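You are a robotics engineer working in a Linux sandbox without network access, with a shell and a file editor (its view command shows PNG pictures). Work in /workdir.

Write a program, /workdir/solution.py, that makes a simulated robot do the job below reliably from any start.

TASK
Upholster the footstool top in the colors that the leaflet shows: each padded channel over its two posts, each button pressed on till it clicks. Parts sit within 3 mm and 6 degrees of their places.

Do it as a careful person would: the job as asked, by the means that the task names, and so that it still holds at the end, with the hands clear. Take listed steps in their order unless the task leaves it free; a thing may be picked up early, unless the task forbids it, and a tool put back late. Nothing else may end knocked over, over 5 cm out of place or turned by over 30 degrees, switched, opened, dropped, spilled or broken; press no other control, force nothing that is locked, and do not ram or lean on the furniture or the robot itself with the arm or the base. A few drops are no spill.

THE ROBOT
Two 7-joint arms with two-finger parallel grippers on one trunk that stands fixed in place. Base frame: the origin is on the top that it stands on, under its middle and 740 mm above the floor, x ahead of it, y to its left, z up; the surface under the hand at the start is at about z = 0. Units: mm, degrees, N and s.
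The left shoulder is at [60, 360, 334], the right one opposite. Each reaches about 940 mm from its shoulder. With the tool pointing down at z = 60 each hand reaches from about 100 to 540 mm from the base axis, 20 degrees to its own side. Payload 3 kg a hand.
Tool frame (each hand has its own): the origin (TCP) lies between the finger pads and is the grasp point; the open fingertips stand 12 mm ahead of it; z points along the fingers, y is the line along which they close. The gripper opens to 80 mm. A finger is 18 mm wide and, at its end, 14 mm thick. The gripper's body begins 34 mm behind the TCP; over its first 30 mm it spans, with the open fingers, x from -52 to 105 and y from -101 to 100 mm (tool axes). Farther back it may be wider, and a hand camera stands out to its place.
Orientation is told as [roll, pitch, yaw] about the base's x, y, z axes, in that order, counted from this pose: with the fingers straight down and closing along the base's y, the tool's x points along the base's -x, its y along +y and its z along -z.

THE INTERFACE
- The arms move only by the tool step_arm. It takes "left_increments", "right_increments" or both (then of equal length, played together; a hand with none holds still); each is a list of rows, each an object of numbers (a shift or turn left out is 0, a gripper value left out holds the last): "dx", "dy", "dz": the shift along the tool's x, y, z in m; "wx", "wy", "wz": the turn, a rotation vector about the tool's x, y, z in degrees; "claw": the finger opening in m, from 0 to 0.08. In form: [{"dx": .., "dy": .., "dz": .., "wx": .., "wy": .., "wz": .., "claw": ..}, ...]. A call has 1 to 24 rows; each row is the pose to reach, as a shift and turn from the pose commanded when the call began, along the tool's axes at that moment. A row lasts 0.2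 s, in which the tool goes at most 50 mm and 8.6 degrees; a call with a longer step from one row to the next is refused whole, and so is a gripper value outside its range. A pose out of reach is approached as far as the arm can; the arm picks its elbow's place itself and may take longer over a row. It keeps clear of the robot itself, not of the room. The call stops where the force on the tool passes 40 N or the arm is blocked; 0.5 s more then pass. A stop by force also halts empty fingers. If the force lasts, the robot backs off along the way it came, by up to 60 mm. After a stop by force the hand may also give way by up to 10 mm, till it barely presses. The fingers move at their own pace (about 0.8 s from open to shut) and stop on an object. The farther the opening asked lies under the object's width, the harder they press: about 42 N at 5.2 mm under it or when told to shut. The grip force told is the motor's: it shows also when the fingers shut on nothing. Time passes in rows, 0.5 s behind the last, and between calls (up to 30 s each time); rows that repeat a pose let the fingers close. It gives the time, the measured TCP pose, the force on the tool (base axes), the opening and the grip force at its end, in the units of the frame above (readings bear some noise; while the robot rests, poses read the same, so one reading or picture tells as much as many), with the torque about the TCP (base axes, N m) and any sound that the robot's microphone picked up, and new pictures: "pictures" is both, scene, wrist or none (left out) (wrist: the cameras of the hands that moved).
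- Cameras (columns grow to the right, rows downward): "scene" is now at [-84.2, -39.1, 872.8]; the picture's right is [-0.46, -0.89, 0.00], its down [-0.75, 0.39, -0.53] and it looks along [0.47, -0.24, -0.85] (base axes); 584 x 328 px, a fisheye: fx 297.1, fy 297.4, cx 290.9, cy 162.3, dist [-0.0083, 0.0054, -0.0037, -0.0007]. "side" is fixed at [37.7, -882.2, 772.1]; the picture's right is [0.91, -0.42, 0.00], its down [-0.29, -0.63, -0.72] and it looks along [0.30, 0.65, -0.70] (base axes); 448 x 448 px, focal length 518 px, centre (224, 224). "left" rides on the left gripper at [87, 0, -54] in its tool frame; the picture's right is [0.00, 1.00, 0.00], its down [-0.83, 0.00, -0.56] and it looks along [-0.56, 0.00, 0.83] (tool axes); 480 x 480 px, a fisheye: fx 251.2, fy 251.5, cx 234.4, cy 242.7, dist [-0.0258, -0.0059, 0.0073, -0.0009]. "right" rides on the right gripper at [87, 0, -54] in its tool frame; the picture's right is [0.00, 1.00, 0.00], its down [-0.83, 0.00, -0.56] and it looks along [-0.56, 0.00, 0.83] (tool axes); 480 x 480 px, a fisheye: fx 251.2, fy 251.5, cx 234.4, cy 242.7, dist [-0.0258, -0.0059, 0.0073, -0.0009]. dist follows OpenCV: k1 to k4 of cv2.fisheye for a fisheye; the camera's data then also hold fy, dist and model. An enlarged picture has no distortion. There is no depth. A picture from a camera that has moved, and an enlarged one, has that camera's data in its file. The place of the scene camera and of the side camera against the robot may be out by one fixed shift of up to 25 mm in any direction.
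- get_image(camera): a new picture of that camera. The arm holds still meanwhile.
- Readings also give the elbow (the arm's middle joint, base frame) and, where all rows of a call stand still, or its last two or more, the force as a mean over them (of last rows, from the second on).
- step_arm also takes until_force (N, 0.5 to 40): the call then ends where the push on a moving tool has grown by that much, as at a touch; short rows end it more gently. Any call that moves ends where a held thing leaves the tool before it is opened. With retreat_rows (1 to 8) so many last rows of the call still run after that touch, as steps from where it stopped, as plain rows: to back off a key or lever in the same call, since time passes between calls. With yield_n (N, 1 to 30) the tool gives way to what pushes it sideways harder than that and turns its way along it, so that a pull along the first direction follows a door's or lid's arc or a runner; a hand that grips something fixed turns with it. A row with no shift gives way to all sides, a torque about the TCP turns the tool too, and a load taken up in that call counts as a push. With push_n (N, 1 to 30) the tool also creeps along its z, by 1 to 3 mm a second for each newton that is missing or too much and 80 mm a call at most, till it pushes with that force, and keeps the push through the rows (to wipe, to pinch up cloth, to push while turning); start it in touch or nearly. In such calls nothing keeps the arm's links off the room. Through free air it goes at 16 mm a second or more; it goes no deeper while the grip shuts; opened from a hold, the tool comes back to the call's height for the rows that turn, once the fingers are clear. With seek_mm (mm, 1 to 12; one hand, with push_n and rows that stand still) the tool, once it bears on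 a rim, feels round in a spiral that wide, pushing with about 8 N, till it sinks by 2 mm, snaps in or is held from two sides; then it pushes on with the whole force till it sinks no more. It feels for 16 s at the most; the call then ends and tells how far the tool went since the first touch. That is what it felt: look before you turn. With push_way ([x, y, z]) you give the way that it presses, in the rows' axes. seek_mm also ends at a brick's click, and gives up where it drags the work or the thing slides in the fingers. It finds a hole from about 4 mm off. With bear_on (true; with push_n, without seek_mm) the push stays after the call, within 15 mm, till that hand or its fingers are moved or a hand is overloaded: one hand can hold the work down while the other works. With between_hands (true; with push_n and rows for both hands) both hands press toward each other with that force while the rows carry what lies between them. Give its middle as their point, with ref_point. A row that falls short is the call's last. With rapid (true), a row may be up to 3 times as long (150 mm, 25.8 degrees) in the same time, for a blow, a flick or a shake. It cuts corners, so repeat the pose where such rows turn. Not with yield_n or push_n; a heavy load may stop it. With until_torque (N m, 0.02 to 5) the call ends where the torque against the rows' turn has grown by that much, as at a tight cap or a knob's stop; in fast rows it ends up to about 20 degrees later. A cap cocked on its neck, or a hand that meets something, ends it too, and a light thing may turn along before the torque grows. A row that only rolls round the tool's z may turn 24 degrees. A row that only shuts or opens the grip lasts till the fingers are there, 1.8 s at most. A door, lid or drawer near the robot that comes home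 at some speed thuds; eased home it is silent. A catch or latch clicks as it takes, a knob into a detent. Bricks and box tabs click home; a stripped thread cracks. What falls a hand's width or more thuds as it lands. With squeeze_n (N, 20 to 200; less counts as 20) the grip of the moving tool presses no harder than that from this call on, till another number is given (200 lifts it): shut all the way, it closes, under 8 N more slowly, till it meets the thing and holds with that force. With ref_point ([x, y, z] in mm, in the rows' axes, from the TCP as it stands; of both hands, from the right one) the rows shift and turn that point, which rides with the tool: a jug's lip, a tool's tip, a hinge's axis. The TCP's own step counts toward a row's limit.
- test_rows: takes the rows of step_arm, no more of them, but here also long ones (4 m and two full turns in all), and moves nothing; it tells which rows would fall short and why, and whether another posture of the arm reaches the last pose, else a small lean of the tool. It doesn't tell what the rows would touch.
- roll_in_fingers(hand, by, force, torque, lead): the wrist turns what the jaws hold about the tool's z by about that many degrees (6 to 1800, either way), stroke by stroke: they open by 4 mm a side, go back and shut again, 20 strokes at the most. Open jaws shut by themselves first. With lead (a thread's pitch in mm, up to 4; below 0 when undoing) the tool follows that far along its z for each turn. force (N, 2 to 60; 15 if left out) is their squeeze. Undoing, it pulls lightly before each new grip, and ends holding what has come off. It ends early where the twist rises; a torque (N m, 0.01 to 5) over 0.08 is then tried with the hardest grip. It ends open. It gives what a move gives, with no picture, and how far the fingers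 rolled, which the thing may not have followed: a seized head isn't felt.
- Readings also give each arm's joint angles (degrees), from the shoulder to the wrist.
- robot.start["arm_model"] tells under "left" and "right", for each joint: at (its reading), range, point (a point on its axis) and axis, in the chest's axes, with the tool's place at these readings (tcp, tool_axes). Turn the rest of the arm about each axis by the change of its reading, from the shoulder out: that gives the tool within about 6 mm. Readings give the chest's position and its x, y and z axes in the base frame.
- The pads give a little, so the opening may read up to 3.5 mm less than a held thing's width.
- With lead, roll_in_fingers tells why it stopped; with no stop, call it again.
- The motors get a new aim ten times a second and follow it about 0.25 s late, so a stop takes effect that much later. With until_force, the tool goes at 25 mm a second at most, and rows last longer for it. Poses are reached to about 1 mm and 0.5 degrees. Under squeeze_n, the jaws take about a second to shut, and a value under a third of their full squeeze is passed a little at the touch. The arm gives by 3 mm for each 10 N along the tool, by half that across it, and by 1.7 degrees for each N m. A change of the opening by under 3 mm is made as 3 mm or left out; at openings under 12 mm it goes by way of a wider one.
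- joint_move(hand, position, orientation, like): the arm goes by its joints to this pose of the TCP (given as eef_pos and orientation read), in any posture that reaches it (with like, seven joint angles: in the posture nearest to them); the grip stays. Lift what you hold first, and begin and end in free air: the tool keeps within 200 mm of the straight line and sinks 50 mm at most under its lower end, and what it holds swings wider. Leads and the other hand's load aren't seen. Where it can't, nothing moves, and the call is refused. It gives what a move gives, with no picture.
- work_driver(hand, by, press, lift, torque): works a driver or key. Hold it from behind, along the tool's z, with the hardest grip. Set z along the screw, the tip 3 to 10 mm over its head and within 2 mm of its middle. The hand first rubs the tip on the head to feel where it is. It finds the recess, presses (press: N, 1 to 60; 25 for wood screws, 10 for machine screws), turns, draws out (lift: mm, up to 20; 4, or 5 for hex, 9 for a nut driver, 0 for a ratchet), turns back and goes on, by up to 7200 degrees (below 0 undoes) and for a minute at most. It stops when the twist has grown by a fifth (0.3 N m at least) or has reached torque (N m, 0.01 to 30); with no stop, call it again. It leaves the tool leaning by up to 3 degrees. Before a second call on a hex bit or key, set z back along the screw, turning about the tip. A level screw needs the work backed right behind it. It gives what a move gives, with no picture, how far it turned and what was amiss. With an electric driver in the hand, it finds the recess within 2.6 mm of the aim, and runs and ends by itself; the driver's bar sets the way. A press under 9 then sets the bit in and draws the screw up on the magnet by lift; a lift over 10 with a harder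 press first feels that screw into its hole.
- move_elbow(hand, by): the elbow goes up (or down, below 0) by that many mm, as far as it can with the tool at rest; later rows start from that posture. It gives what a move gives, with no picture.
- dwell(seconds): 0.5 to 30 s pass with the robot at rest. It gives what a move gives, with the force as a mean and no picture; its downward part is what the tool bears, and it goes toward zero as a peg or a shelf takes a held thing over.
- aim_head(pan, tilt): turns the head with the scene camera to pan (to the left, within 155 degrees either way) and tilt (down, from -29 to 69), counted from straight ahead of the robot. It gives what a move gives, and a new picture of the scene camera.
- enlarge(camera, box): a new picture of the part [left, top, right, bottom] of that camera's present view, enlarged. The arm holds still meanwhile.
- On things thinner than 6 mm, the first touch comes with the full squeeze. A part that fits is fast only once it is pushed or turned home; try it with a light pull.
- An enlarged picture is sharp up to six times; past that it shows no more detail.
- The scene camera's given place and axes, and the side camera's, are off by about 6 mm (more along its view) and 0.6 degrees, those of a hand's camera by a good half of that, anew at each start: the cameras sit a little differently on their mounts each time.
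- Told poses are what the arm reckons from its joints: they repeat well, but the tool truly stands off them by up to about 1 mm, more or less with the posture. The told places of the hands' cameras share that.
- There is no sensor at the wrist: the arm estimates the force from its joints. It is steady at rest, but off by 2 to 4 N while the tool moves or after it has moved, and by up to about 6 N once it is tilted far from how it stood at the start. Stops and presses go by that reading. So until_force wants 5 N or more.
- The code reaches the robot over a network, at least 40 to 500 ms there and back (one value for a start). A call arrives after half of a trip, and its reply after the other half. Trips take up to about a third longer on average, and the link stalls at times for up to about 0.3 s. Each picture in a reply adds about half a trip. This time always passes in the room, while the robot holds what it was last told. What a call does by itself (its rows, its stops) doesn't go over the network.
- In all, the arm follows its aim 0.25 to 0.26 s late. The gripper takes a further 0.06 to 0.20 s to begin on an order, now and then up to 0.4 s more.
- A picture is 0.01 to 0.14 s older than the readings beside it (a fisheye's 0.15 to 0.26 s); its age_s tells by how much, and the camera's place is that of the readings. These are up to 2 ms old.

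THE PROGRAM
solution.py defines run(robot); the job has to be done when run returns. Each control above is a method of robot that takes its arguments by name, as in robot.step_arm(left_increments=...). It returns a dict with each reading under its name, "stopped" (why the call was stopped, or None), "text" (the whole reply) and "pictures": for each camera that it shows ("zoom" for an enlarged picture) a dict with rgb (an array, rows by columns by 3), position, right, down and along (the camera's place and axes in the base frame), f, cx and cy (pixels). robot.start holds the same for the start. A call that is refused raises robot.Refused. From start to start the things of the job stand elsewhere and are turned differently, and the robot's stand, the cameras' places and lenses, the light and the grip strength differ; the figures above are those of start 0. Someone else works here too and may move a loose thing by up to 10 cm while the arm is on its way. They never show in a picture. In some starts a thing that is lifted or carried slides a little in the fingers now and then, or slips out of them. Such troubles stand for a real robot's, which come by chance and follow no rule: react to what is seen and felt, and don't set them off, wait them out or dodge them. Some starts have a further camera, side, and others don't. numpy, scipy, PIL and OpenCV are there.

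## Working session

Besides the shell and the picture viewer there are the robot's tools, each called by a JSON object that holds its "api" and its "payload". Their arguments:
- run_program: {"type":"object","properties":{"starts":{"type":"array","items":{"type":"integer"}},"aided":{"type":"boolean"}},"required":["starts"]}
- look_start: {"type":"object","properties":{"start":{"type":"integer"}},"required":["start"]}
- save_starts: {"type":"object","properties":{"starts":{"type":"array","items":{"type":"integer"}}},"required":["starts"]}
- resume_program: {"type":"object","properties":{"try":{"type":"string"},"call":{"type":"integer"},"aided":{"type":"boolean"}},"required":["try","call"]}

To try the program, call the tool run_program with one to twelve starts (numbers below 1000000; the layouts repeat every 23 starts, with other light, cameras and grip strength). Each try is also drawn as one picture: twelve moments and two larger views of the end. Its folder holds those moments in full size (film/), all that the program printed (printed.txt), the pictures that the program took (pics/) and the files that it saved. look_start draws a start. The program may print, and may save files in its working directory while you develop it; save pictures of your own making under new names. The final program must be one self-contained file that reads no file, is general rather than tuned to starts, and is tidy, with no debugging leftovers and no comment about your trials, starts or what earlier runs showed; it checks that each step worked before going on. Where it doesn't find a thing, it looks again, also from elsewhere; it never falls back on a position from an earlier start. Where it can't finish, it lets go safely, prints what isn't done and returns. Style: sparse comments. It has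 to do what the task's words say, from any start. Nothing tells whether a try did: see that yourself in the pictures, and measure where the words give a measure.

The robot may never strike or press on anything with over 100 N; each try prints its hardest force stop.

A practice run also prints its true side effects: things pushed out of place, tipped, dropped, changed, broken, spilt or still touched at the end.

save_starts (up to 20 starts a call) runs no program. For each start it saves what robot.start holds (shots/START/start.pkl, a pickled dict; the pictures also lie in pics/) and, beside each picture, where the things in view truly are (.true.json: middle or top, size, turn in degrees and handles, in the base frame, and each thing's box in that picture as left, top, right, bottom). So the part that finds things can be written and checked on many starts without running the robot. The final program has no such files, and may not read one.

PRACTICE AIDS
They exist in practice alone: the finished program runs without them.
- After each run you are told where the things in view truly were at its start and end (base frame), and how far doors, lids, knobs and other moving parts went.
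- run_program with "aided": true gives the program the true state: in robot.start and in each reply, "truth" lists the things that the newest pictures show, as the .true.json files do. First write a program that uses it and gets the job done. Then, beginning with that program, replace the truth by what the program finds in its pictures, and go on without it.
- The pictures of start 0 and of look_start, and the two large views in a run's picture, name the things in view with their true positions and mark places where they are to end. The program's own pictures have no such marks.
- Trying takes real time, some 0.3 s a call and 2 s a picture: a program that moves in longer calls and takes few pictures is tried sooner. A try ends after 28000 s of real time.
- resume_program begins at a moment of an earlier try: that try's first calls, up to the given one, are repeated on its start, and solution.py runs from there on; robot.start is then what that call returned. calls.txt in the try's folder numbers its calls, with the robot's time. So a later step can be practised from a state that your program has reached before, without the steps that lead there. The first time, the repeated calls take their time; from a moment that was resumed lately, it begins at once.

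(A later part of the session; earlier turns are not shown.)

```bash
cd /workdir && cat src/c_find.py
```

```text
def outline(half_x, half_y, z, count):
    t = np.linspace(-1, 1, count)
    return np.array([p for u in t for s in (-1, 1) for p in ((u * half_x, s * half_y, z), (s * half_x, u * half_y, z))])


def agreement(view, terms, poses, maps):
    """For each (x, y, yaw): how well the terms (material, points, weight) fit, and how much of them is in view."""
    cos, sin = np.cos(np.radians(poses[:, 2:])), np.sin(np.radians(poses[:, 2:]))
    total, seen = np.zeros(len(poses)), np.zeros(len(poses))
    for name, points, weight in terms:
        if len(points):
            x, y, z = np.transpose(points)
            world = np.dstack([poses[:, :1] + cos * x - sin * y, poses[:, 1:2] + sin * x + cos * y, 0 * cos + z])
            values = weight * view.sample(maps(view, name), world).sum(1)
            total, seen = total + values[:, 0], seen + values[:, 1]
    return total, seen


def search(sights, ranges, origin=None, least=.6):
    """The pose within the ranges of x, y and yaw at which the terms fit best in all (view, terms); and that fit.

    A pose loses if less than the least share of the terms is in view."""
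    origin = frame() if origin is None else origin
    weight = sum(len(points) * w for _, terms in sights for _, points, w in terms) / len(sights) + 1e-9

    def fit(local, blur):
        maps = cache(lambda view, name: cv2.GaussianBlur(np.dstack([view.like(name) * view.clear, view.clear]), (0, 0), blur))
        poses = np.c_[apply(origin, local * [1, 1, 0])[:, :2], local[:, 2] + yaw_of(origin)]
        total, seen = sum(np.hstack([agreement(view, terms, chunk, maps) for chunk in np.array_split(poses, 1 + len(poses) // 8000)])
                          for view, terms in sights)
        return total / np.maximum(seen, least * weight)

    poses = np.array(list(itertools.product(*ranges)), float)
    best = poses[np.argsort(-fit(poses, 3.))[:12]]
    step = np.array([r[1] - r[0] if len(r) > 1 else 0 for r in ranges], float)
    around = np.array(list(itertools.product((0, -1, 1), repeat=3)))
    for share, blur in ((.5, 2.), (.5, 2.), (.25, 1.), (.25, 1.), (.12, 1.), (.12, 1.), (.06, 1.)):
        tries = best[:, None] + around * step * share
        scores = fit(tries.reshape(-1, 3), blur).reshape(len(best), -1)
        best = tries[np.arange(len(best)), scores.argmax(1)]
    x, y, yaw = best[scores.max(1).argmax()]
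    return origin @ frame((x, y, 0), yaw), scores.max()


def visible_terms(view, terms, pose, blocks):
    return [(name, points[view.sees(apply(pose, points), blocks)], weight) for name, points, weight in terms]


def face_of(leaflet):
    return leaflet @ frame(roll=90 - LEAFLET_LEAN)


def leaflet_blocks(leaflet):
    face = face_of(leaflet)
    return [block(face, (0, LEAFLET_SLOPE / 2, -2), (LEAFLET_WIDTH + 6, LEAFLET_SLOPE + 8, 10)),
            block(leaflet, (0, 97, 0), (LEAFLET_WIDTH + 2, 194, 5)), block(leaflet, (0, 130, 50), (256, 134, 100)),
            block(face, (0, 150, -35), (256, 240, 70))]


def wall_blocks(wall):
    """The partition at the back of the bench, and the taller things behind it."""
    return [block(wall, (0, 297, 100), (4000, 600, 270)), block(wall, (0, 350, 200), (4000, 600, 420))]


def board_blocks(board):
    return [block(board, (0, 0, 0), (259, 203, 46))] + [
        block(board, (x, y, 25), (10, 10, 52), 5) for x, y, _ in POSTS]


def find_leaflet(views, near=None):
    def border(inset):
        half = LEAFLET_WIDTH / 2 - inset
        return apply(face_of(frame()), [(x, inset, 0) for x in np.linspace(-half, half, 10)] + [
            (s * half, y, 0) for s in (-1, 1) for y in np.linspace(30, LEAFLET_SLOPE - 20, 6)])

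    terms = [('paper', border(5), 1), ('other', border(-5), 1)]
    if near is not None:
        return search([(v, terms) for v in views], [np.arange(-8, 9, 4)] * 2 + [np.arange(-2, 3)], near)
    terms += [('paper', border(13)[::2], .5), ('other', border(-16)[::2], .5)]
    ranges = np.arange(180, 720, 14), np.arange(-420, 421, 14), np.arange(-150, -14, 5)
    return search([(v, terms) for v in views], ranges)


def read_design(view, leaflet):
    """The colours of the channels by slot and of the buttons by post, from the leaflet's view from above; or None."""
    panel = face_of(leaflet) @ frame(PANEL)
    if not view.sees(apply(panel, grid((-60, 0, 60), (-50, 0, 50)))).all():
        return None
    wide, cells = grid(np.arange(-80, 81), np.arange(-64, 65)), grid(np.arange(-66, 67), np.arange(-52, 53))
    drawn = (np.abs(cells[..., :2]) < np.array([128.5, 100.5]) * PANEL_SCALE).all(-1)
    edge = (np.abs(cells[..., :2]) > np.array([114, 88]) * PANEL_SCALE).any(-1)
    light = view.sample(view.logs.mean(-1), apply(panel, wide))
    offset, fit = peak(cv2.matchTemplate(light, 1 - np.float32(drawn), cv2.TM_CCOEFF_NORMED, mask=np.float32(edge)), 1)

    def tones(spots):
        points = np.array(spots)[:, None] * (PANEL_SCALE, PANEL_SCALE, 0) + grid((-2, 0, 2), (-2, 0, 2)).reshape(-1, 3)
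        logs = np.median(view.sample(view.logs, apply(panel, points + (*offset, 0))), 1)
        return np.c_[logs[:, ::2] - logs[:, 1:2], .4 * logs[:, 1]]

    def named(spots):
        names = np.repeat(COLOURS, len(spots) // len(COLOURS))
        misfit = np.linalg.norm((tones(spots) - paper)[:, None] - [PRINTED[n] for n in names], axis=-1)
        rows, columns = linear_sum_assignment(misfit)
        return names[columns].tolist() if (misfit[rows, columns] <= misfit.min(1)).all() else None

    paper = np.median(tones([(x, -114, 0) for x in SLOTS]), 0)
    design = named([(x, 0, 0) for x in SLOTS]), named(POSTS)
    tag = tones([(0, -95, 0)])[0] - paper
    return design if fit > .6 and all(design) and tag[0] > .4 else None


def find_wall(views, leaflet):
    xs = np.arange(-580, 581, 12)
    terms = [('mat', grid(xs, [-3, -9])[:, :].reshape(-1, 3), 1),
             ('wood', np.array([(x, 0, z) for x in xs for z in (5, 15)]), 1)]
    guess = leaflet @ frame((0, 225, 0))
    facing = [v for v in views if apply(inverse(guess), v.eye)[1] < -80]
    sights = [(v, visible_terms(v, terms, guess, leaflet_blocks(leaflet))) for v in facing]
    return search(sights, ([0], np.arange(-40, 100, 6), np.arange(-10, 10.1, .8)), guess)


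def board_terms(fitted):
    """What the board shows with these parts on it, all in its own frame."""
    terms = [('mat', outline(137, 109, 0, 7), 1), ('dark', outline(121.5, 94.5, 20, 7), 1),
             ('tag', np.array([(x, -95, 22) for x in (-13, 0, 13)], float), 2)]
    for x in SLOTS:
        channel = next((p for p in fitted if p.kind == 'channel' and abs(p.pose[0, 3] - x) < 1), None)
        points = grid((x - 19, x + 19), (-74, -25, 25, 74), 43 if channel else 14).reshape(-1, 3)
        terms.append((channel.colour if channel else 'wood', points, 1))
    return terms + [(p.colour, apply(p.pose, outline(6, 6, 12, 2)[:4]), .5) for p in fitted if p.kind == 'button']


def find_board(views, fitted=(), near=None, reach=0):
    """The board's pose and how well it fits."""
    terms = board_terms(fitted)
    if near is None:
        ranges = np.arange(100, 620, 14), np.arange(-400, 400, 14), np.arange(0, 360, 10)
        return search([(view, terms) for view in views], ranges)
    near = levelled(near)
    solid = [block(frame(), (0, 0, 0), (250, 194, 36))] + [
        block(p.pose, (0, 0, 14), (48, 164, 28)) for p in fitted if p.kind == 'channel']
    eyes = [apply(inverse(near), view.eye) for view in views]
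    sights = [(view, [(name, points[~blocked(eye, points, solid[name == 'wood':])], weight)
                      for name, points, weight in terms]) for view, eye in zip(views, eyes)]
    ranges = [np.linspace(-reach, reach, 3 + 2 * (reach // 10))] * 2 + [np.linspace(-reach, reach, 11) / 4]
    return search(sights, ranges, near, .3)


def peak(score, step, centre=None, within=np.inf):
    """The offset of a map's highest value from its middle, and that value."""
    offsets = grid(*((np.arange(n) - (n - 1) / 2) * step for n in score.shape[::-1]))[..., :2]
    allowed = True if centre is None else np.linalg.norm(offsets - centre, axis=-1) <= within
    index = np.unravel_index(np.where(allowed, score, -9).argmax(), score.shape)
    return offsets[index], score[index]


PATCH_STEP = .25


def patch(half):
    ticks = np.arange(-round(half / PATCH_STEP), round(half / PATCH_STEP) + 1) * PATCH_STEP
    return grid(ticks, ticks)


def correlate(image, template, mask=None):
    mask = None if mask is None else mask.astype(np.float32)
    template = cv2.GaussianBlur(template.astype(np.float32), (0, 0), .4 / PATCH_STEP)
    score = cv2.matchTemplate(image.astype(np.float32), template, cv2.TM_CCOEFF_NORMED, mask=mask)
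    return np.nan_to_num(score, posinf=0, neginf=0).clip(-1, 1)


def explained(image, regions, window):
    """For each offset, the share of the contrast in the window that regions of even colour account for."""
    ramps = np.indices(window.shape)
    regions = [cv2.GaussianBlur(region.astype(np.float32), (0, 0), .45 / PATCH_STEP) for region in regions]
    columns = np.array([window, *ramps, *(r for r in regions if r[window].sum() > 10)], np.float32)[:, window]
    basis = np.zeros((len(columns), *window.shape), np.float32)
    basis[:, window] = np.linalg.qr(columns.T)[0].T
    image = image - image.mean((0, 1))
    energy = [sum(cv2.matchTemplate(plane, b, cv2.TM_CCORR) ** 2 for plane in cv2.split(image)) for b in basis]
    total = cv2.matchTemplate((image ** 2).sum(-1), window.astype(np.float32), cv2.TM_CCORR)
    return sum(energy[3:]) / (total - sum(energy[:3]) + 2e-4 * window.sum())


def find_tip(view, tip, covered, reach):
    """The offset of a post's tip from where it is expected, bare or in an eyelet; and how well it fits."""
    cells = patch(17)[..., :2]

    def disc(z, radius):
        share = (view.eye[2] - tip[2]) / (view.eye[2] - z)
        return np.linalg.norm(cells - (view.eye - tip)[:2] * (1 - share), axis=-1) < radius * share

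    def post(low, high, radius):
        return np.any([disc(z, radius) for z in np.linspace(low, high, 2 + int(high - low) * 2 // 3)], 0)

    def fit(centre, half, window):
        return explained(view.sample(view.tones, tip + (*centre, 0) + patch(17 + half)), regions, window)

    end, pin = disc(TIP_Z, 2.9), post(43, TIP_Z, 2.9)
    if covered:
        regions = [end, pin] + [disc(43, radius) & ~pin for radius in (3.9, 4.8, 7.8)]
        scores = fit((0, 0), reach, disc(43, 10.5) | post(43, TIP_Z, 5))
    else:
        shaft, window = post(14, 43, 4) & ~pin, post(35, TIP_Z, 6.5)
        regions = [end, pin, shaft, post(32, 43, 4) & ~pin]
        logs = view.sample(view.logs, tip + patch(17 + reach))
        scores = (correlate(logs[..., 2] - .6 * logs[..., 0], pin + .3 * end + shaft, window) + fit((0, 0), reach, window)) / 2
    rough, score = peak(scores, PATCH_STEP)
    return rough + peak(fit(rough, 1, post(47, TIP_Z, 5)), PATCH_STEP)[0], score


def find_tips(view, board, covered, reach):
    """(view, post number, pixel) of the tips that show, and the numbers of those that should but don't.

    Covered tells of each open post whether a channel is on it."""
    found, missing = [], []
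    for k, state in covered.items():
        tip = apply(board, POSTS[k])
        steep = np.linalg.norm((tip - view.eye)[:2]) < 1.6 * (view.eye[2] - tip[2])
        if steep and view.sees(tip + 7 * np.c_[COMPASS[::3], np.zeros(8)]).all():
            offset, score = find_tip(view, tip, state, reach)
            if score > (.62 if state else .48):
                found.append((view, k, view.project(tip + (*offset, 0))))
            else:
                missing.append(k)
    return found, missing


def fit_board(tips, board, turn, arm=None, focus=None):
    """Fits the board, whose yaw is known to about that turn, to the tips; with an arm, its camera's mount too.

    Tips near the focus count more. Gives the pose and the errors of the tips."""
    def moved(x):
        if arm:
            arm.correction = frame(x[4:7], *x[7:])
        return board @ frame((x[0], x[1], x[3]), x[2])

    def errors(x):
        posts = apply(moved(x), POSTS)
        return np.array([(view.at_height(pixel, posts[k, 2]) - posts[k])[:2] for view, k, pixel in tips])

    spread = np.array([8, 8, turn, .01, 4, 4, 4, .4, .4, .4] if arm else [3, 3, turn, .5])
    spots = apply(board, POSTS[[k for _, k, _ in tips]])
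    weights = 1 if focus is None else 70 / (50 + np.linalg.norm((spots - focus)[:, :2], axis=1, keepdims=True))
    x = least_squares(lambda x: np.r_[(weights * errors(x)).ravel(), .3 * x / spread], 0 * spread,
                      loss='cauchy', f_scale=.7).x
    return moved(x), np.linalg.norm(errors(x), axis=1)


def rounded(kind):
    """Points whose convex hull is the part."""
    turn = np.radians(np.arange(0, 360, 9 if kind == 'button' else 18))
    ring = np.c_[np.cos(turn), np.sin(turn)]
    if kind == 'button':
        return np.array([(*p * r, z) for r, z in ((12.5, 2.6), (12.9, 10.1), (9.4, 13.9)) for p in ring])
    return np.array([(*(p * r + np.sign(p + 1e-6) * [15, y]), z) for r, z in ((10, 1), (12, 7), (12, 24), (5, 31))
                     for y in (0, 40, 73) for p in ring])


SHAPE = {kind: rounded(kind) for kind in SIZE}
COMPASS = np.array([(math.cos(a), math.sin(a)) for a in np.linspace(0, math.tau, 24, endpoint=False)])


def fit_blob(view, contour, kind, z):
    """The pose at height z whose outline matches the blob's, and the misfit in mm."""
    size = SIZE[kind]
    spots = view.at_height(contour, z + size[2] * .55)
    (x, y), (a, b), angle = cv2.minAreaRect(spots[:, :2].astype(np.float32))
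    if not (.6 * size[0] < min(a, b) < 1.9 * size[0] and .7 * size[1] < max(a, b) < size[1] + 45):
        return None, np.inf
    extent = (contour @ COMPASS.T).max(0)
    start = frame((x, y, z), angle + 90 * (a > b))
    scale = np.linalg.norm(start[:3, 3] - view.eye) / view.focal[0]

    def misfit(v):
        pixels = view.project(apply(start @ frame((v[0], v[1], 0), v[2]), SHAPE[kind]))
        return np.r_[((pixels @ COMPASS.T).max(0) + v[3] - extent) * scale, .05 * v[2], 1.5 * (v[3] + .5) * scale]

    v = least_squares(misfit, np.zeros(4), loss='soft_l1', max_nfev=12).x
    return start @ frame((v[0], v[1], 0), v[2]), np.sqrt(np.mean(misfit(v) ** 2)) / (1 + scale / 2)


def find_parts(view, blocks, levels=lambda spot: (0.,)):
    """The channels and buttons that lie in full view; levels gives the heights a thing may rest at there."""
    parts, free = [], view.beside(blocks)
    for colour in COLOURS:
        mask = cv2.morphologyEx((view.like(colour) * free > .5).astype(np.uint8), cv2.MORPH_OPEN, np.ones((3, 3)))
        for contour in cv2.findContours(mask, cv2.RETR_EXTERNAL, cv2.CHAIN_APPROX_NONE)[0]:
            area, hull = cv2.contourArea(contour), cv2.convexHull(contour)
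            pixels = contour[:, 0].astype(float)
            if area < 25 or area < .75 * cv2.contourArea(hull) or (view.rays(pixels)[:, 2] > -.2).any():
                continue
            spot = view.at_height(pixels.mean(0), 10)
            if np.linalg.norm(spot - view.eye) > 760:
                continue
            fits = [(*fit_blob(view, pixels, kind, z), kind) for kind in SIZE for z in levels(spot)]
            pose, misfit, kind = min(fits, key=lambda f: f[1])
            if misfit > (1.6 if kind == 'button' else 3.) or not view.sees(apply(pose, [(0, 0, 14)]), blocks)[0]:
                continue
            halo = pixels + (pixels - pixels.mean(0)) * (.7 if kind == 'button' else .2)
            on_mat = at_pixels(view.like('mat'), halo).mean()
            if on_mat > .35 or pose[2, 3] > 0:
                nearness = view.eye[2] / np.sum((pose[:3, 3] - view.eye) ** 2)
                parts.append(Part(kind, colour, pose, 500 * nearness * min(1, area / 100) / (1 + misfit)))
    return parts


def find_eyelet(view, pose, reach):
    """The eyelet that shows near the origin of that frame: its middle, its size against the expected, and the fit."""
    radius = np.linalg.norm(patch(11)[..., :2], axis=-1)

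    def fit(offset, size, half):
        tones = view.sample(view.tones, apply(pose, (*offset, 0) + size * patch(11 + half)))
        shift, score = peak(explained(tones, [radius < 4.6, radius < 7.45], radius < 11), PATCH_STEP)
        return score, size, offset + size * shift

    rough = fit(np.zeros(2), 1, reach)[2]
    score, size, offset = max((fit(rough, size, 1.5) for size in np.arange(.8, 1.2, .025)), key=lambda f: f[0])
    return apply(pose, (*offset, 0)), size, score


def find_channel(view, pose, colour, reach, spreads):
    """Fits the channel to its eyelets, within the first spread of x, y, z, yaw and pitch that will do; or None."""
    centres, found = [c for c in EYELET_CENTRES if view.faces(apply(pose, c))], []
    for centre in centres:
        point, size, score = find_eyelet(view, pose @ frame(centre), reach)
        cloth = view.sample(view.like(colour), point + 13 * COMPASS @ pose[:3, :2].T)
        if score > .65 and cloth.mean() > .3:
            found.append((centre, view.project(point), np.linalg.norm(point - view.eye) / size))
    if not found or len(found) < len(centres) and reach > 9:
        return None

    def moved(x):
        return pose @ frame((x[0], x[1], x[2] + 30), x[3], 0, x[4]) @ frame((0, 0, -30))

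    def errors(x):
        points = [(apply(moved(x), centre), pixel, depth) for centre, pixel, depth in found]
        return np.ravel([(*(view.project(p) - pixel), 1500 / depth * math.log(np.linalg.norm(p - view.eye) / depth))
                         for p, pixel, depth in points])

    for spread, allowed in zip(spreads, (1.1, 3)[-len(spreads):]):
        x = least_squares(lambda x: np.r_[errors(x), .3 * x / spread], np.zeros(5)).x
        if np.abs(errors(x)).max() < allowed:
            return moved(x)
    return None


def find_button(view, pose, colour, shifts, between=None):
    """The shift that lays the button's outline on edges; None if it doesn't show.

    With between, the way the jaws close, the sides that they hide are left out."""
    points = apply(pose, SHAPE['button'])
    points = points[cv2.convexHull(view.project(points).astype(np.float32), returnPoints=False)[:, 0]]
    pixels = view.project(points)
    normals = (np.roll(pixels, 1, 0) - np.roll(pixels, -1, 0))[:, ::-1] * (1, -1)
    normals /= np.linalg.norm(normals, axis=1, keepdims=True)
    shown = np.ones(len(points), bool) if between is None else np.abs((points - pose[:3, 3]) @ between) < 10
    pixels = view.project(points[shown] + shifts[:, None])
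    inner, outer = (at_pixels(view.logs, pixels + side * normals[shown]) for side in (-1.2, 1.2))
    step = np.linalg.norm(inner - outer, axis=-1) + 1.5 * np.linalg.norm(np.diff(inner - outer), axis=-1)
    middle = pixels.mean(1, keepdims=True)
    cloth = at_pixels(view.like(colour), middle + .6 * (pixels - middle)).mean(1)
    edges = (step / (step + .3)).mean(1)
    best = (edges + .2 * cloth).argmax()
    return shifted(pose, shifts[best]) if edges[best] > .33 and cloth[best] > .35 else None
```

```bash
cd /workdir && cat src/d_rig.py src/e_bench.py
```

```text
class Rig:
    """The robot's controls, with its latest readings."""

    def __init__(self, robot):
        self.robot, self.state = robot, dict(robot.start)
        self.arms = [Arm(name, robot.start) for name in ('left', 'right')]
        self.clicks = 0

    def call(self, control, **arguments):
        reply = getattr(self.robot, control)(**arguments)
        self.state.update(reply)
        self.clicks += any(sound in str(reply.get('heard')) for sound in ('snap', 'click'))
        for arm in self.arms:
            if arm.held and self.width(arm) < SIZE[arm.held.kind][0] - 8:
                part, arm.held = arm.held, None
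                raise Slipped(part, (self.pose(arm) @ part.pose)[:3, 3])
        return reply

    def other(self, arm):
        return self.arms[arm is self.arms[0]]

    def pose(self, arm):
        return tool_reading(self.state, arm.name)

    def angles(self, arm):
        return np.radians(self.state[arm.name + '_joint angles'])

    def width(self, arm):
        return self.state[arm.name + '_gripper_width']

    def force(self, arm):
        return np.array(self.state[arm.name + '_contact_force'])

    def balls(self, arm):
        riding = arm.riding(self.width(arm), arm.held)
        centres, radii = arm.balls(self.angles(arm)[None], riding)
        centres[0, len(LINK_BALLS):] = carried(self.pose(arm), riding)
        return centres[0], radii

    def rows(self, arm, goals, step, hold=0):
        """Rows for straight legs through the goals."""
        to_tool, last, rows = inverse(self.pose(arm)), np.zeros(6), []
        for goal in goals:
            T = to_tool @ goal
            new = np.r_[T[:3, 3] / 1000, Rotation.from_matrix(T[:3, :3]).as_rotvec(degrees=True)]
            count = max(np.linalg.norm((new - last)[:3]) * 1000 / step, np.linalg.norm((new - last)[3:]) / 7)
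            rows += list(np.linspace(last, new, int(count) + 2)[1:])
            last = new
        return [dict(zip(('dx', 'dy', 'dz', 'wx', 'wy', 'wz'), map(float, row))) for row in rows + [last] * hold]

    def move(self, arm, *goals, step=25., hold=1, opening=None, **options):
        rows = self.rows(arm, goals, step, hold)
        while len(rows) > 24:
            if self.call('step_arm', **{arm.name + '_increments': rows[:16]}, **options)['stopped']:
                return self.state
            goals = goals[-1:]
            rows = self.rows(arm, goals, step, hold)
        if opening is not None:
            rows = [dict(row, claw=opening / 1000) for row in rows]
        return self.call('step_arm', **{arm.name + '_increments': rows}, **options)

    def jaws(self, arm, opening, **options):
        return self.call('step_arm', **{arm.name + '_increments': [{'claw': opening / 1000}]}, **options)

    def reaches(self, arm, *goals):
        reply = self.robot.test_rows(**{arm.name + '_increments': self.rows(arm, goals, 25.)})
        return 'fall short' not in reply['text']

    def follow(self, arm, q, halvings=4):
        """Moves the joints straight to these angles, in pieces where need be; tells whether that was allowed."""
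        now = self.angles(arm)
        if is_direct(arm, now, q) and self.hop(arm, q):
            return True
        return halvings > 0 and all(self.follow(arm, end, halvings - 1) for end in ((now + q) / 2, q))

    def hop(self, arm, q):
        goal = arm.forward(q[None])[0]
        angles = Rotation.from_matrix((goal @ DOWN)[:3, :3]).as_euler('xyz', degrees=True)
        try:
            reply = self.call('joint_move', hand=arm.name, position=goal[:3, 3].tolist(),
                              orientation=angles.tolist(), like=np.degrees(q).tolist())
        except self.robot.Refused:
            return False
        if reply['stopped'] and np.linalg.norm(self.pose(arm)[:3, 3] - goal[:3, 3]) > 10:
            raise Trouble(f'the {arm.name} arm was stopped: {reply["stopped"]}')
        return True

    def seen_from(self, arm, picture, hand, own):
        behind = len(LINK_BALLS) + np.arange(len(CAMERA_BALLS))
        balls = [np.concatenate([np.delete(a, behind, 0), b]) for a, b in zip(own, self.balls(self.other(arm)))]
        return View(picture, arm, hand, balls)

    def preview(self, arm, q):
        """Tells what the camera would have in sight from that posture."""
        centres, radii = arm.balls(q[None], arm.riding(self.width(arm)))
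        return self.seen_from(arm, arm.picture, arm.forward(q[None])[0], (centres[0], radii))

    def view(self, arm):
        picture = self.call('get_image', camera=arm.name)['pictures'][arm.name]
        return self.seen_from(arm, picture, self.pose(arm), self.balls(arm))


class Bench:
    """What is known of the things on the bench."""
    CELLS = grid(np.arange(-270, 900, 30), np.arange(-810, 811, 30), 7).reshape(-1, 3)

    def __init__(self):
        self.leaflet = self.wall = self.board = None
        self.board_moved = False
        self.channels, self.buttons, self.parts = [None] * len(SLOTS), [None] * len(POSTS), []
        self.unseen, self.bare = np.ones(len(self.CELLS)), np.zeros(len(self.CELLS), bool)

    def seat(self, kind, number):
        """In the board's frame."""
        x, y = (SLOTS[number], 0) if kind == 'channel' else POSTS[number, :2]
        return frame((x, y, SEAT_Z[kind]))

    def fitted(self):
        """In the board's frame."""
        return [Part(kind, colour, self.seat(kind, number))
                for kind, colours in (('channel', self.channels), ('button', self.buttons))
                for number, colour in enumerate(colours) if colour]

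    def open_posts(self):
        return {k: bool(self.channels[k // 2]) for k, colour in enumerate(self.buttons) if not colour}

    def fixtures(self):
        if self.wall is None:
            return [block(frame(), (1200, 0, 0), (2000, 4000, 750))]
        return leaflet_blocks(self.leaflet) + wall_blocks(self.wall)

    def work(self):
        return [] if self.board is None else board_blocks(self.board) + [p.block(self.board) for p in self.fitted()]

    def loose(self, but=None):
        return [p.block() for p in self.parts if p is not but and p.score > .2]

    def solids(self):
        return MAST + FEET + self.fixtures() + board_blocks(self.board)[:1] + [
            p.block(self.board) for p in self.fitted()]

    def track(self, views, reach=6., turn=.5):
        """Corrects the board's pose from its posts; tells whether the views bear it out."""
        board, tips, missing = levelled(self.board), [], []
        for view in views:
            found, lacking = find_tips(view, board, self.open_posts(), reach)
            tips, missing = tips + found, missing + lacking
        errors = np.zeros(0)
        if tips:
            board, errors = fit_board(tips, board, turn, focus=views[-1].tool[:3, 3])
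        if 2 * (errors < 1.4).sum() < len(tips) + len(missing) or find_board(views[-1:], self.fitted(), board, 3)[1] < .5:
            return False
        self.board = board
        return True

    def well_seen(self, view, cells):
        near = np.linalg.norm(cells - view.eye, axis=1) < 480
        near[near] = view.sees(cells[near], self.solids())
        return near

    def wanted(self):
        """For each cell, how much a look at it is worth."""
        spread = np.linalg.norm(self.CELLS - self.board[:3, 3], axis=1) / 450
        return self.unseen * np.exp(-spread ** 2) * (distances(self.solids(), self.CELLS).min(1) > 5)

    def suspect(self, spot):
        self.unseen += 30 * np.exp(-(np.linalg.norm(self.CELLS[:, :2] - spot[:2], axis=1) / 130) ** 2)

    def lose(self, part):
        self.parts = [p for p in self.parts if p is not part]
        if part.score > .3:
            self.suspect(part.pose[:3, 3])

    def note(self, view):
        solids = self.solids()
        found = [p for p in find_parts(view, solids) if distances(solids, apply(p.pose, (0, 0, 7))).min() > 9]
        for old in list(self.parts):
            new = next((p for p in found if str(p) == str(old) and apart(p.pose, old.pose) < 30), None)
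            top = apply(old.pose, grid((-6, 0, 6), (-6, 0, 6), 10).reshape(-1, 3))
            if new:
                found.remove(new)
                if new.score > .7 * old.score or new.score > .5 and apart(new.pose, old.pose) > 10:
                    old.pose, old.score = new.pose, new.score
            elif self.well_seen(view, top).all() and view.sample(view.like('mat'), top).mean() > .9:
                old.score *= .5
                if np.linalg.norm(top[4] - view.eye) < 300 or old.score < .1:
                    self.lose(old)
        self.parts += found
        seen = self.well_seen(view, self.CELLS)
        if seen.any():
            self.unseen[seen] *= .15
            self.bare[seen] = view.sample(view.like('mat'), self.CELLS[seen]) > .5

    def free_spots(self, kind, near):
        """Poses on bare mat with room around them, the handiest first."""
        blocks = self.solids() + self.loose()
        yaws = (0,) if kind == 'button' else (0, 45, 90, 135)
        poses = np.array([frame(cell * (1, 1, 0), yaw) for cell in self.CELLS[self.bare] for yaw in yaws])
        spine = carried(poses, np.array([(0, y, 7) for y in ((0,) if kind == 'button' else (-65, 0, 65))]))
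        room = np.minimum(distances(blocks, spine).min(-1), distances(MAST + FEET + self.fixtures(), spine).min(-1) - 70)
        unknown = KDTree(self.CELLS[~self.bare]).query(spine)[0]
        room = np.minimum(room, unknown).min(1) - SIZE[kind][0] / 2
        way = np.linalg.norm(poses[:, :3, 3] - near, axis=1) + np.linalg.norm(poses[:, :3, 3] - self.board[:3, 3], axis=1)
        return [poses[k] for k in np.argsort(way - 12 * np.minimum(room, 50)) if room[k] > 12]
```

```bash
cd /workdir && cat src/f_job.py
```

```text
class Job:
    OVERVIEWS = ((260, -40, 410), 22), ((300, 120, 410), -25), ((300, -200, 410), 20), ((380, 0, 410), 70)

    def __init__(self, robot):
        self.rig, self.bench = Rig(robot), Bench()
        self.arms = self.rig.arms
        self.design, self.barred = None, []

    def space(self, arm, spot=None, opening=None, load=None, taking=None, placing=False):
        """With a spot, the other arm is taken to be parked for work there."""
        rig, bench, other = self.rig, self.bench, self.rig.other(arm)
        q = rig.angles(other) if spot is None else parking(other, spot, rig.angles(other))
        centres, radii = other.balls(q[None], other.riding(rig.width(other), other.held))
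        blocks, work = bench.fixtures() + bench.loose(taking), bench.work()
        if not placing:
            blocks, work = blocks + work, [taking.block()] if taking else []
        return Space(arm, blocks, (centres[0], radii), opening or rig.width(arm), load or arm.held, work)

    def way(self, arm, pose, load, opening, limit=50, **purpose):
        goals = [goal for goal in tool_goals(pose, load) if not any(
            arm is who and apart(goal, T) < 30 and np.abs(goal - T)[:3, :3].max() < .2 for who, T in self.barred)]
        if goals:
            return self.space(arm, pose[:3, 3], opening, load, **purpose).way(goals, self.rig.angles(arm), limit)

    def leave(self, arm):
        """Back out to free air."""
        if arm.way_out:
            legs, arm.way_out = arm.way_out, []
            self.rig.move(arm, *legs, step=15, hold=0)

    def go(self, arm, q):
        self.leave(arm)
        if np.abs(self.rig.angles(arm) - q).max() < .02:
            return
        for _ in range(4):
            route = self.space(arm).route(self.rig.angles(arm), q)
            if route and all(self.rig.follow(arm, node) for node in route):
                return
        raise Trouble(f'the {arm.name} arm finds no clear route')

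    def travel(self, arm, q, spot):
        """To the posture, for work at the spot; the other arm makes room first."""
        rig, other = self.rig, self.rig.other(arm)
        self.leave(arm)
        wait = parking(other, spot, rig.angles(other))
        if np.abs(rig.angles(other) - wait).max() > .1:
            if self.space(other).free(wait[None]) < 0 or apart(rig.pose(arm), frame(other.points[0])) < 330:
                self.go(arm, PARKED[0])
            self.go(other, wait)
        self.go(arm, q)
        rig.call('dwell', seconds=.5)

    def enter(self, arm, way):
        try:
            self.travel(arm, way.q, way.goal[:3, 3])
            if not self.rig.reaches(arm, way.near, way.goal):
                raise Trouble(f'the {arm.name} arm would fall short')
        except Trouble:
            self.barred.append((arm, way.goal))
            raise

    def visit(self, arm, poses):
        """Goes to one of the poses in free air, if it can."""
        postures = self.space(arm, poses[0][:3, 3]).postures(poses, self.rig.angles(arm), 12)[0]
        if len(postures):
            self.travel(arm, postures[0], poses[0][:3, 3])
        return len(postures) > 0

    def look(self, arm):
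        view = self.rig.view(arm)
        self.bench.note(view)
        return view

    def get_bearings(self):
        rig, bench, views = self.rig, self.bench, []
        for arm in self.arms:
            pose = rig.pose(arm)
            rig.move(arm, shifted(pose, (0, 0, max(0, 410 - pose[2, 3]))), step=35, opening=80)
        views += [rig.view(arm) for arm in self.arms]
        for position, yaw in self.OVERVIEWS:
            if self.visit(self.arms[0], [tool(position, yaw, -5)]):
                views.append(rig.view(self.arms[0]))
                leaflet, fit = find_leaflet(views[-1:])
                board, match = find_board(views[-1:])
                if fit > .75 and match > .6:
                    bench.leaflet, bench.board, bench.wall = leaflet, board, find_wall(views, leaflet)[0]
                    break
        else:
            raise Trouble('the leaflet and the board are not both in sight')
        for arm in self.arms:
            views += self.persist(self.calibrate, arm) or []
        views += self.read_leaflet(views)
        facing = [v for v in views if apply(inverse(face_of(bench.leaflet)), v.eye)[2] > 100]
        bench.leaflet = find_leaflet(facing, bench.leaflet)[0]
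        bench.wall = find_wall(views, bench.leaflet)[0]
        for view in views:
            bench.note(view)

    def view_over(self, arm, spot, height, turns, shift=0, gap=35):
        """Takes a view from over the spot, with the hand turned by the gap from all earlier turns; or None."""
        yaws = [yaw for yaw in range(0, 360, 20) if all(abs((yaw - used + 180) % 360 - 180) > gap for used in turns)]
        if yaws and self.visit(arm, [tool((*spot[:2], height), yaw) @ frame((shift, 0, 0)) for yaw in yaws]):
            turns.append(yaw_of(self.rig.pose(arm)))
            return self.rig.view(arm)

    def survey(self, spot):
        """Views of the spot from different sides."""
        views, turns = [], []
        arms = sorted(self.arms, key=lambda arm: apart(self.rig.pose(arm), frame(spot)))
        for arm, (height, gap) in itertools.product(arms, [(185, 75)] * 3 + [(260, 45)] * 2):
            if len(views) < 3 and (view := self.view_over(arm, spot, height, turns, 20, gap)):
                views.append(view)
        return views

    def calibrate(self, arm):
        """Finds how the hand's camera sits, from views of the posts at several heights and turns."""
        bench, turns = self.bench, []
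        views = [view for height, shift in ((260, 0), (135, -60), (135, 20), (90, 0), (135, -40), (190, -30))
                 if (view := self.view_over(arm, bench.board[:3, 3], height, turns, shift))]
        if len(views) < 4:
            raise Trouble(f'the {arm.name} arm does not get over the board')
        board = find_board(views, (), find_board(views[-1:], (), bench.board, 120)[0], 10)[0]
        for reach in (12, 4):
            tips = [tip for view in views for tip in find_tips(view, board, bench.open_posts(), reach)[0]]
            if len(tips) < 15:
                raise Trouble('too few posts show')
            board, errors = fit_board(tips, board, 5, arm)
        if np.percentile(errors, 80) > 1.3:
            arm.correction = frame()
            raise Trouble('the views of the posts disagree')
        bench.board = board
        return views

    def refind_board(self):
        bench, turns = self.bench, []
        for height, arm in itertools.product((230, 300, 170), self.arms):
            view = self.view_over(arm, bench.board[:3, 3], height, turns)
            if view:
                known = bench.board
                for guess in (known, find_board([view], bench.fitted(), known, 130)[0]):
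                    bench.board = guess
                    if bench.track([view], 12, 3) and bench.track([view], 4, 1):
                        bench.board_moved = False
                        return bench.note(view)
                bench.board = known
        raise Trouble('the board is not in sight')

    def read_leaflet(self, views):
        """Reads the colours from close by; gives the new views."""
        bench, new = self.bench, []
        for x, y, z in ((100, -110, 240), (0, -120, 280), (140, -160, 300), (60, -200, 330)):
            poses = [bench.leaflet @ tool((x, y, z), 90 + turn, -15) for turn in (0, -20, 20)]
            arm = next((arm for arm in self.arms[::-1] if self.visit(arm, poses)), None)
            if arm:
                new.append(self.rig.view(arm))
                self.design = read_design(new[-1], find_leaflet(new[-1:], bench.leaflet)[0])
                if self.design:
                    return new
        raise Trouble('the leaflet cannot be read')

    def scout(self):
        """Takes the look that promises most."""
        rig, bench = self.rig, self.bench
        worth = bench.wanted()
        cells, worth = bench.CELLS[worth > worth.max() / 100], worth[worth > worth.max() / 100]
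        spots = cells[rng.choice(len(cells), 150, p=worth / worth.sum())]
        poses = np.array([tool(spot + (*rng.normal(0, 90, 2), rng.uniform(200, 330)), rng.uniform(0, 360)) for spot in spots])
        options = []
        for arm in self.arms:
            space, now = self.space(arm, bench.board[:3, 3]), rig.angles(arm)
            q, index = space.postures(poses[space.hand(poses, TRANSIT).min(-1) > 5], now, 2)
            for q in q[np.sort(np.unique(index, return_index=True)[1])][:30]:
                seen = bench.well_seen(rig.preview(arm, q), cells)
                switch = 1.3 if np.abs(PARKED - now).max(1).min() < .1 else 1
                options.append((worth[seen].sum() / switch / (3 + space.effort(q[None], now)[0]), arm, q))
        if not options:
            raise Trouble('there is nowhere to look from')
        _, arm, q = max(options, key=lambda option: option[0])
        self.travel(arm, q, arm.forward(q[None])[0, :3, 3])
        self.look(arm)

    def locate(self, kind, colour):
        """The known parts of that sort, the surest first; looks around until there is one."""
        for looks in range(13):
            parts = sorted((p for p in self.bench.parts if (p.kind, p.colour) == (kind, colour)), key=lambda p: -p.score)
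            if parts and parts[0].score > .3 - .03 * looks:
                return [p for p in parts if p.score > parts[0].score / 4]
            self.scout()
        raise Trouble(f'no {colour} {kind} is in sight')

    def plan(self, part, seat):
        """The cheapest way to take the part, and whether it can go straight on to its seat from that grip."""
        best, limit = None, 50
        for grip in GRIPS[part.kind]:
            for arm in self.arms:
                if grip.penalty + .3 > limit:
                    return best
                base = grip.penalty + .25 * (np.abs(PARKED - self.rig.angles(arm)).max(1).min() < .1)
                way = self.way(arm, part.pose, grip.load(swept=False), grip.opening, limit - base, taking=part)
                if way:
                    detour = 1.5 + self.best_placing(part.kind, seat)[0]
                    onward = grip.places and self.placing(arm, replace(grip, side=0), seat)
                    direct = bool(onward) and onward + grip.penalty < detour
                    cost = base + way.cost + (onward + grip.penalty if direct else detour) - detour + 1.5
                    if cost < limit:
                        best, limit = (arm, grip, way, direct), cost
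        return best

    def placing(self, arm, grip, seat):
        """The cost of bringing a part to its seat in that grip; None if it can't be done."""
        key = arm.name, grip, tuple(np.round((self.bench.board @ seat)[:2, 3] / 5)), len(self.barred)
        if key not in self.costs:
            way = self.way(arm, self.bench.board @ seat, grip.load(), grip.opening, placing=True)
            self.costs[key] = way and way.cost
        return self.costs[key]

    def best_placing(self, kind, seat):
        best = 50, None, None
        for grip, arm in itertools.product(GRIPS[kind], self.arms):
            if grip.places and not grip.side and 2 * grip.penalty + .3 < best[0]:
                cost = self.placing(arm, grip, seat)
                if cost and cost + 2 * grip.penalty < best[0]:
                    best = cost + 2 * grip.penalty, arm, grip
        return best

    def sight(self, arm, part, reach):
        """Looks at the part from close by and corrects its pose."""
        planned, view = part.pose, self.look(arm)
        for guess in (planned, part.pose) if part in self.bench.parts else ():
            if part.kind == 'channel':
                pose = find_channel(view, guess, part.colour, reach, [(reach, reach, .5, reach / 2, .1)])
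            else:
                pose = find_button(view, guess, part.colour, grid(*[np.arange(-reach, reach, .4)] * 2).reshape(-1, 3))
            if pose is not None:
                turn = (yaw_of(pose) - yaw_of(planned) + 90) % 180 - 90 if part.kind == 'channel' else 0
                part.pose, part.score = frame((*pose[:2, 3], planned[2, 3]), yaw_of(planned) + turn), 2.5
                return
        self.bench.lose(part)
        raise Trouble(f'the {part} is not where it was')

    def pick(self, arm, part, grip, way):
        rig, planned = self.rig, part.pose
        self.leave(arm)
        if abs(rig.width(arm) - grip.opening) > 1.5:
            rig.jaws(arm, grip.opening)
        self.enter(arm, way)
        for reach in (14, 6):
            self.sight(arm, part, reach)
            near, goal = (part.pose @ inverse(planned) @ T for T in (way.near, way.goal))
            slack = self.space(arm, taking=part).hand(np.array([near, goal]), CLOSE).min()
            if slack < -1 or apart(goal, way.goal) > 25:
                raise Trouble(f'the {part} calls for another approach')
            arm.way_out = [way.gate]
            if reach > 6:
                rig.move(arm, near, step=12, hold=2)
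        arm.way_out = [near, way.gate]
        rig.move(arm, near, goal, step=5, until_force=9)
        if np.linalg.norm((rig.pose(arm) - goal)[:3, 3]) > 2.5:
            self.barred.append((arm, goal))
            raise Trouble(f'the hand does not get down to the {part}')
        rig.jaws(arm, 0)
        if abs(rig.width(arm) - SIZE[part.kind][0] + 1.3) > 3:
            rig.jaws(arm, grip.opening)
            raise Trouble(f'the grip on the {part} is wrong')
        self.bench.parts.remove(part)
        in_hand = inverse(rig.pose(arm)) @ part.pose
        arm.held = grip.load(part.colour)
        arm.held.pose[[0, 2], 3] = in_hand[[0, 2], 3]
        self.check_load(arm, rig.view(arm))
        self.leave(arm)

    def check_load(self, arm, view):
        """Measures how the part sits in the fingers."""
        held, hand = arm.held, self.rig.pose(arm)
        pose = hand @ held.pose
        if held.kind == 'channel':
            pose = find_channel(view, pose, held.colour, 8, [(.3, 5, .2, .3, .1), (.3, 5, 3, .3, 4)])
        else:
            shifts = grid(np.arange(-1, 1.1, .25), np.arange(-7, 7, .15)).reshape(-1, 3) @ pose[:3, :3].T
            pose = find_button(view, pose, held.colour, shifts, hand[:3, 1])
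        if pose is None:
            raise Trouble(f'the {held} has shifted in the fingers')
        held.pose = inverse(hand) @ pose

    def release(self, arm):
        part, arm.held = arm.held, None
        part.pose = self.rig.pose(arm) @ part.pose
        self.rig.jaws(arm, OPENING[part.kind])
        return part

    def set_down(self, arm, seat=None):
        """Lays the held part on the mat; given a seat, where it can be taken in a grip that suits the seat."""
        rig, held = self.rig, arm.held
        _, taker, grip = self.best_placing(held.kind, seat) if seat is not None else (0, None, None)
        options = []
        for pose in self.bench.free_spots(held.kind, rig.pose(arm)[:3, 3])[:120:3]:
            way = self.way(arm, pose, held, OPENING[held.kind])
            onward = way and taker and self.way(taker, pose, grip.load(), grip.opening)
            if way and (onward or not taker):
                options.append((way.cost + (onward.cost if taker else 0), len(options), way))
                if options[-1][0] < 1.5 + len(options) / 4:
                    break
        if not options:
            raise Trouble(f'there is no room to lay the {held} down')
        way = min(options)[2]
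        self.enter(arm, way)
        self.look(arm)
        arm.way_out = [way.near, way.gate]
        rig.move(arm, way.near, step=12, hold=0)
        rig.move(arm, way.goal, step=3, until_force=7)
        part = self.release(arm)
        part.pose = levelled(part.pose)
        self.bench.parts.append(part)
        self.leave(arm)

    def fetch(self, kind, colour, seat):
        """Takes such a part in a grip that suits the seat; gives the arm."""
        for _ in range(3):
            part, plan = next(((p, plan) for p in self.locate(kind, colour) if (plan := self.plan(p, seat))), (None, None))
            if not plan:
                self.scout()
                raise Trouble(f'no hand gets at the {colour} {kind}')
            arm, grip, way, direct = plan
            self.pick(arm, part, grip, way)
            if direct:
                return arm
            self.set_down(arm, seat)
        raise Trouble(f'no grip on the {colour} {kind} suits its place')

    def line_up(self, arm, seat, height):
        """Brings the held part over the seat, by sight; gives the tool's pose for the seat."""
        rig, bench, views = self.rig, self.bench, []
        for _ in range(5):
            views.append(rig.view(arm))
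            self.check_load(arm, views[-1])
            bench.board_moved = not bench.track(views[-2:])
            if bench.board_moved and len(views) > 1:
                raise Trouble('the posts are not where they were')
            aim = bench.board @ seat @ inverse(arm.held.pose)
            hover = shifted(aim, (0, 0, height - seat[2, 3]))
            if np.linalg.norm((hover - rig.pose(arm))[:3, 3]) < 2.5 and not bench.board_moved:
                return aim
            if self.space(arm, placing=True).hand(np.array([hover, aim]), CLOSE).min() < -2:
                raise Trouble('the board calls for another approach')
            rig.move(arm, hover, step=12, hold=2)
        raise Trouble(f'the {arm.held} does not settle over its place')

    def lower(self, arm, aim, enough):
        """Lowers the held part till it bears on something; tells whether its underside got down to that height."""
        rig, last = self.rig, np.inf
        for force in (7, 9, 12, 15):
            now = rig.pose(arm)
            start = shifted(aim, (0, 0, now[2, 3] - aim[2, 3])) if force == 7 else now
            rig.move(arm, start, shifted(start, (0, 0, aim[2, 3] - 1 - start[2, 3])), step=3, until_force=force)
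            height = (rig.pose(arm) @ arm.held.pose)[2, 3]
            if height < enough or height > last - .4:
                break
            last = height
        return height < enough

    def thread(self, arm, seat):
        """Lowers the held part onto its posts and lets go."""
        rig, bench, held = self.rig, self.bench, arm.held
        way = self.way(arm, bench.board @ seat, held, OPENING[held.kind], placing=True)
        if not way:
            raise Trouble(f'the {held} cannot be brought to its place in this grip')
        self.enter(arm, way)
        seat = seat @ frame(yaw=yaw_of(inverse(bench.board) @ way.goal @ held.pose))
        height, threaded = (TIP_Z + 8, 38) if held.kind == 'channel' else (TIP_Z + 24, 46.5)
        for miss in (0, 2, -2, 4, -4):
            aim = self.line_up(arm, seat, height)
            aim = shifted(aim, miss * (aim @ held.pose)[:3, 1])
            arm.way_out = [shifted(aim, (0, 0, 70))]
            rig.move(arm, shifted(aim, (0, 0, TIP_Z + 6 - seat[2, 3])), step=8, hold=0)
            if self.lower(arm, aim, threaded):
                return self.release(arm)
            rig.move(arm, shifted(aim, (0, 0, height - seat[2, 3])), step=10, hold=2)
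        raise Trouble(f'the {held} does not go on')

    def press(self, arm, top, force):
        """Presses on the point with shut fingers; gives the height at which they stopped."""
        rig = self.rig
        lowest = np.array([(x, 0, FINGERTIP) for x in (-9, 9)])
        goal = rig.pose(arm)
        goal[:3, 3] = top - (0, 0, apply(goal, lowest)[:, 2].min() - goal[2, 3])
        rig.move(arm, shifted(rig.pose(arm), (0, 0, goal[2, 3] + 10 - rig.pose(arm)[2, 3])), step=10, hold=0)
        if rig.width(arm) > 3:
            rig.jaws(arm, 0)
        arm.way_out = [shifted(goal, (0, 0, 50))]
        rig.move(arm, shifted(goal, (0, 0, 6)), step=10, hold=0)
        rig.move(arm, shifted(goal, (0, 0, -4 - force / 3)), step=1.5, hold=0, until_force=force)
        return apply(rig.pose(arm), lowest)[:, 2].min()

    def lay_channel(self, slot):
        bench, colour = self.bench, self.design[0][slot]
        seat = bench.seat('channel', slot)
        arm = self.fetch('channel', colour, seat)
        self.thread(arm, seat)
        bench.channels[slot] = colour
        self.leave(arm)
        view = self.look(arm)
        bench.board_moved = not bench.track([view])

    def fit_button(self, post):
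        bench, colour = self.bench, self.design[1][post]
        seat = bench.seat('button', post)
        arm = self.fetch('button', colour, seat)
        clicks = self.rig.clicks
        self.thread(arm, seat)
        for force in (7, 12, 20, 30):
            self.press(arm, apply(bench.board @ seat, (0, 0, SIZE['button'][2])), force)
            if self.rig.clicks > clicks:
                bench.buttons[post] = colour
                return self.leave(arm)
        raise Trouble(f'the {colour} button does not click')

    def recover(self):
        for arm in self.arms:
            self.leave(arm)
            if arm.held:
                self.set_down(arm)

    def persist(self, step, *arguments):
        for _ in range(8):
            try:
                self.costs = {}
                self.recover()
                if self.bench.board_moved:
                    self.refind_board()
                return step(*arguments)
            except Slipped as slip:
                print(slip)
                self.bench.suspect(slip.spot)
            except Trouble as trouble:
                print(trouble)

    def withdraw(self):
        for arm in self.arms:
            self.go(arm, PARKED[0])

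    def work(self):
        self.get_bearings()
        for slot in range(len(SLOTS)):
            if not self.bench.channels[slot]:
                self.persist(self.lay_channel, slot)
        for post in range(len(POSTS)):
            if self.bench.channels[post // 2] and not self.bench.buttons[post]:
                self.persist(self.fit_button, post)


def run(robot):
    job = Job(robot)
    try:
        job.work()
    except Trouble as trouble:
        print(trouble)
    job.persist(job.withdraw)
    bench = job.bench
    undone = [f'channel {k + 1}' for k, colour in enumerate(bench.channels) if not colour]
    undone += [f'button {k + 1}' for k, colour in enumerate(bench.buttons) if not colour]
    print('Not done: ' + ', '.join(undone) if undone else 'The footstool top is upholstered.')
```

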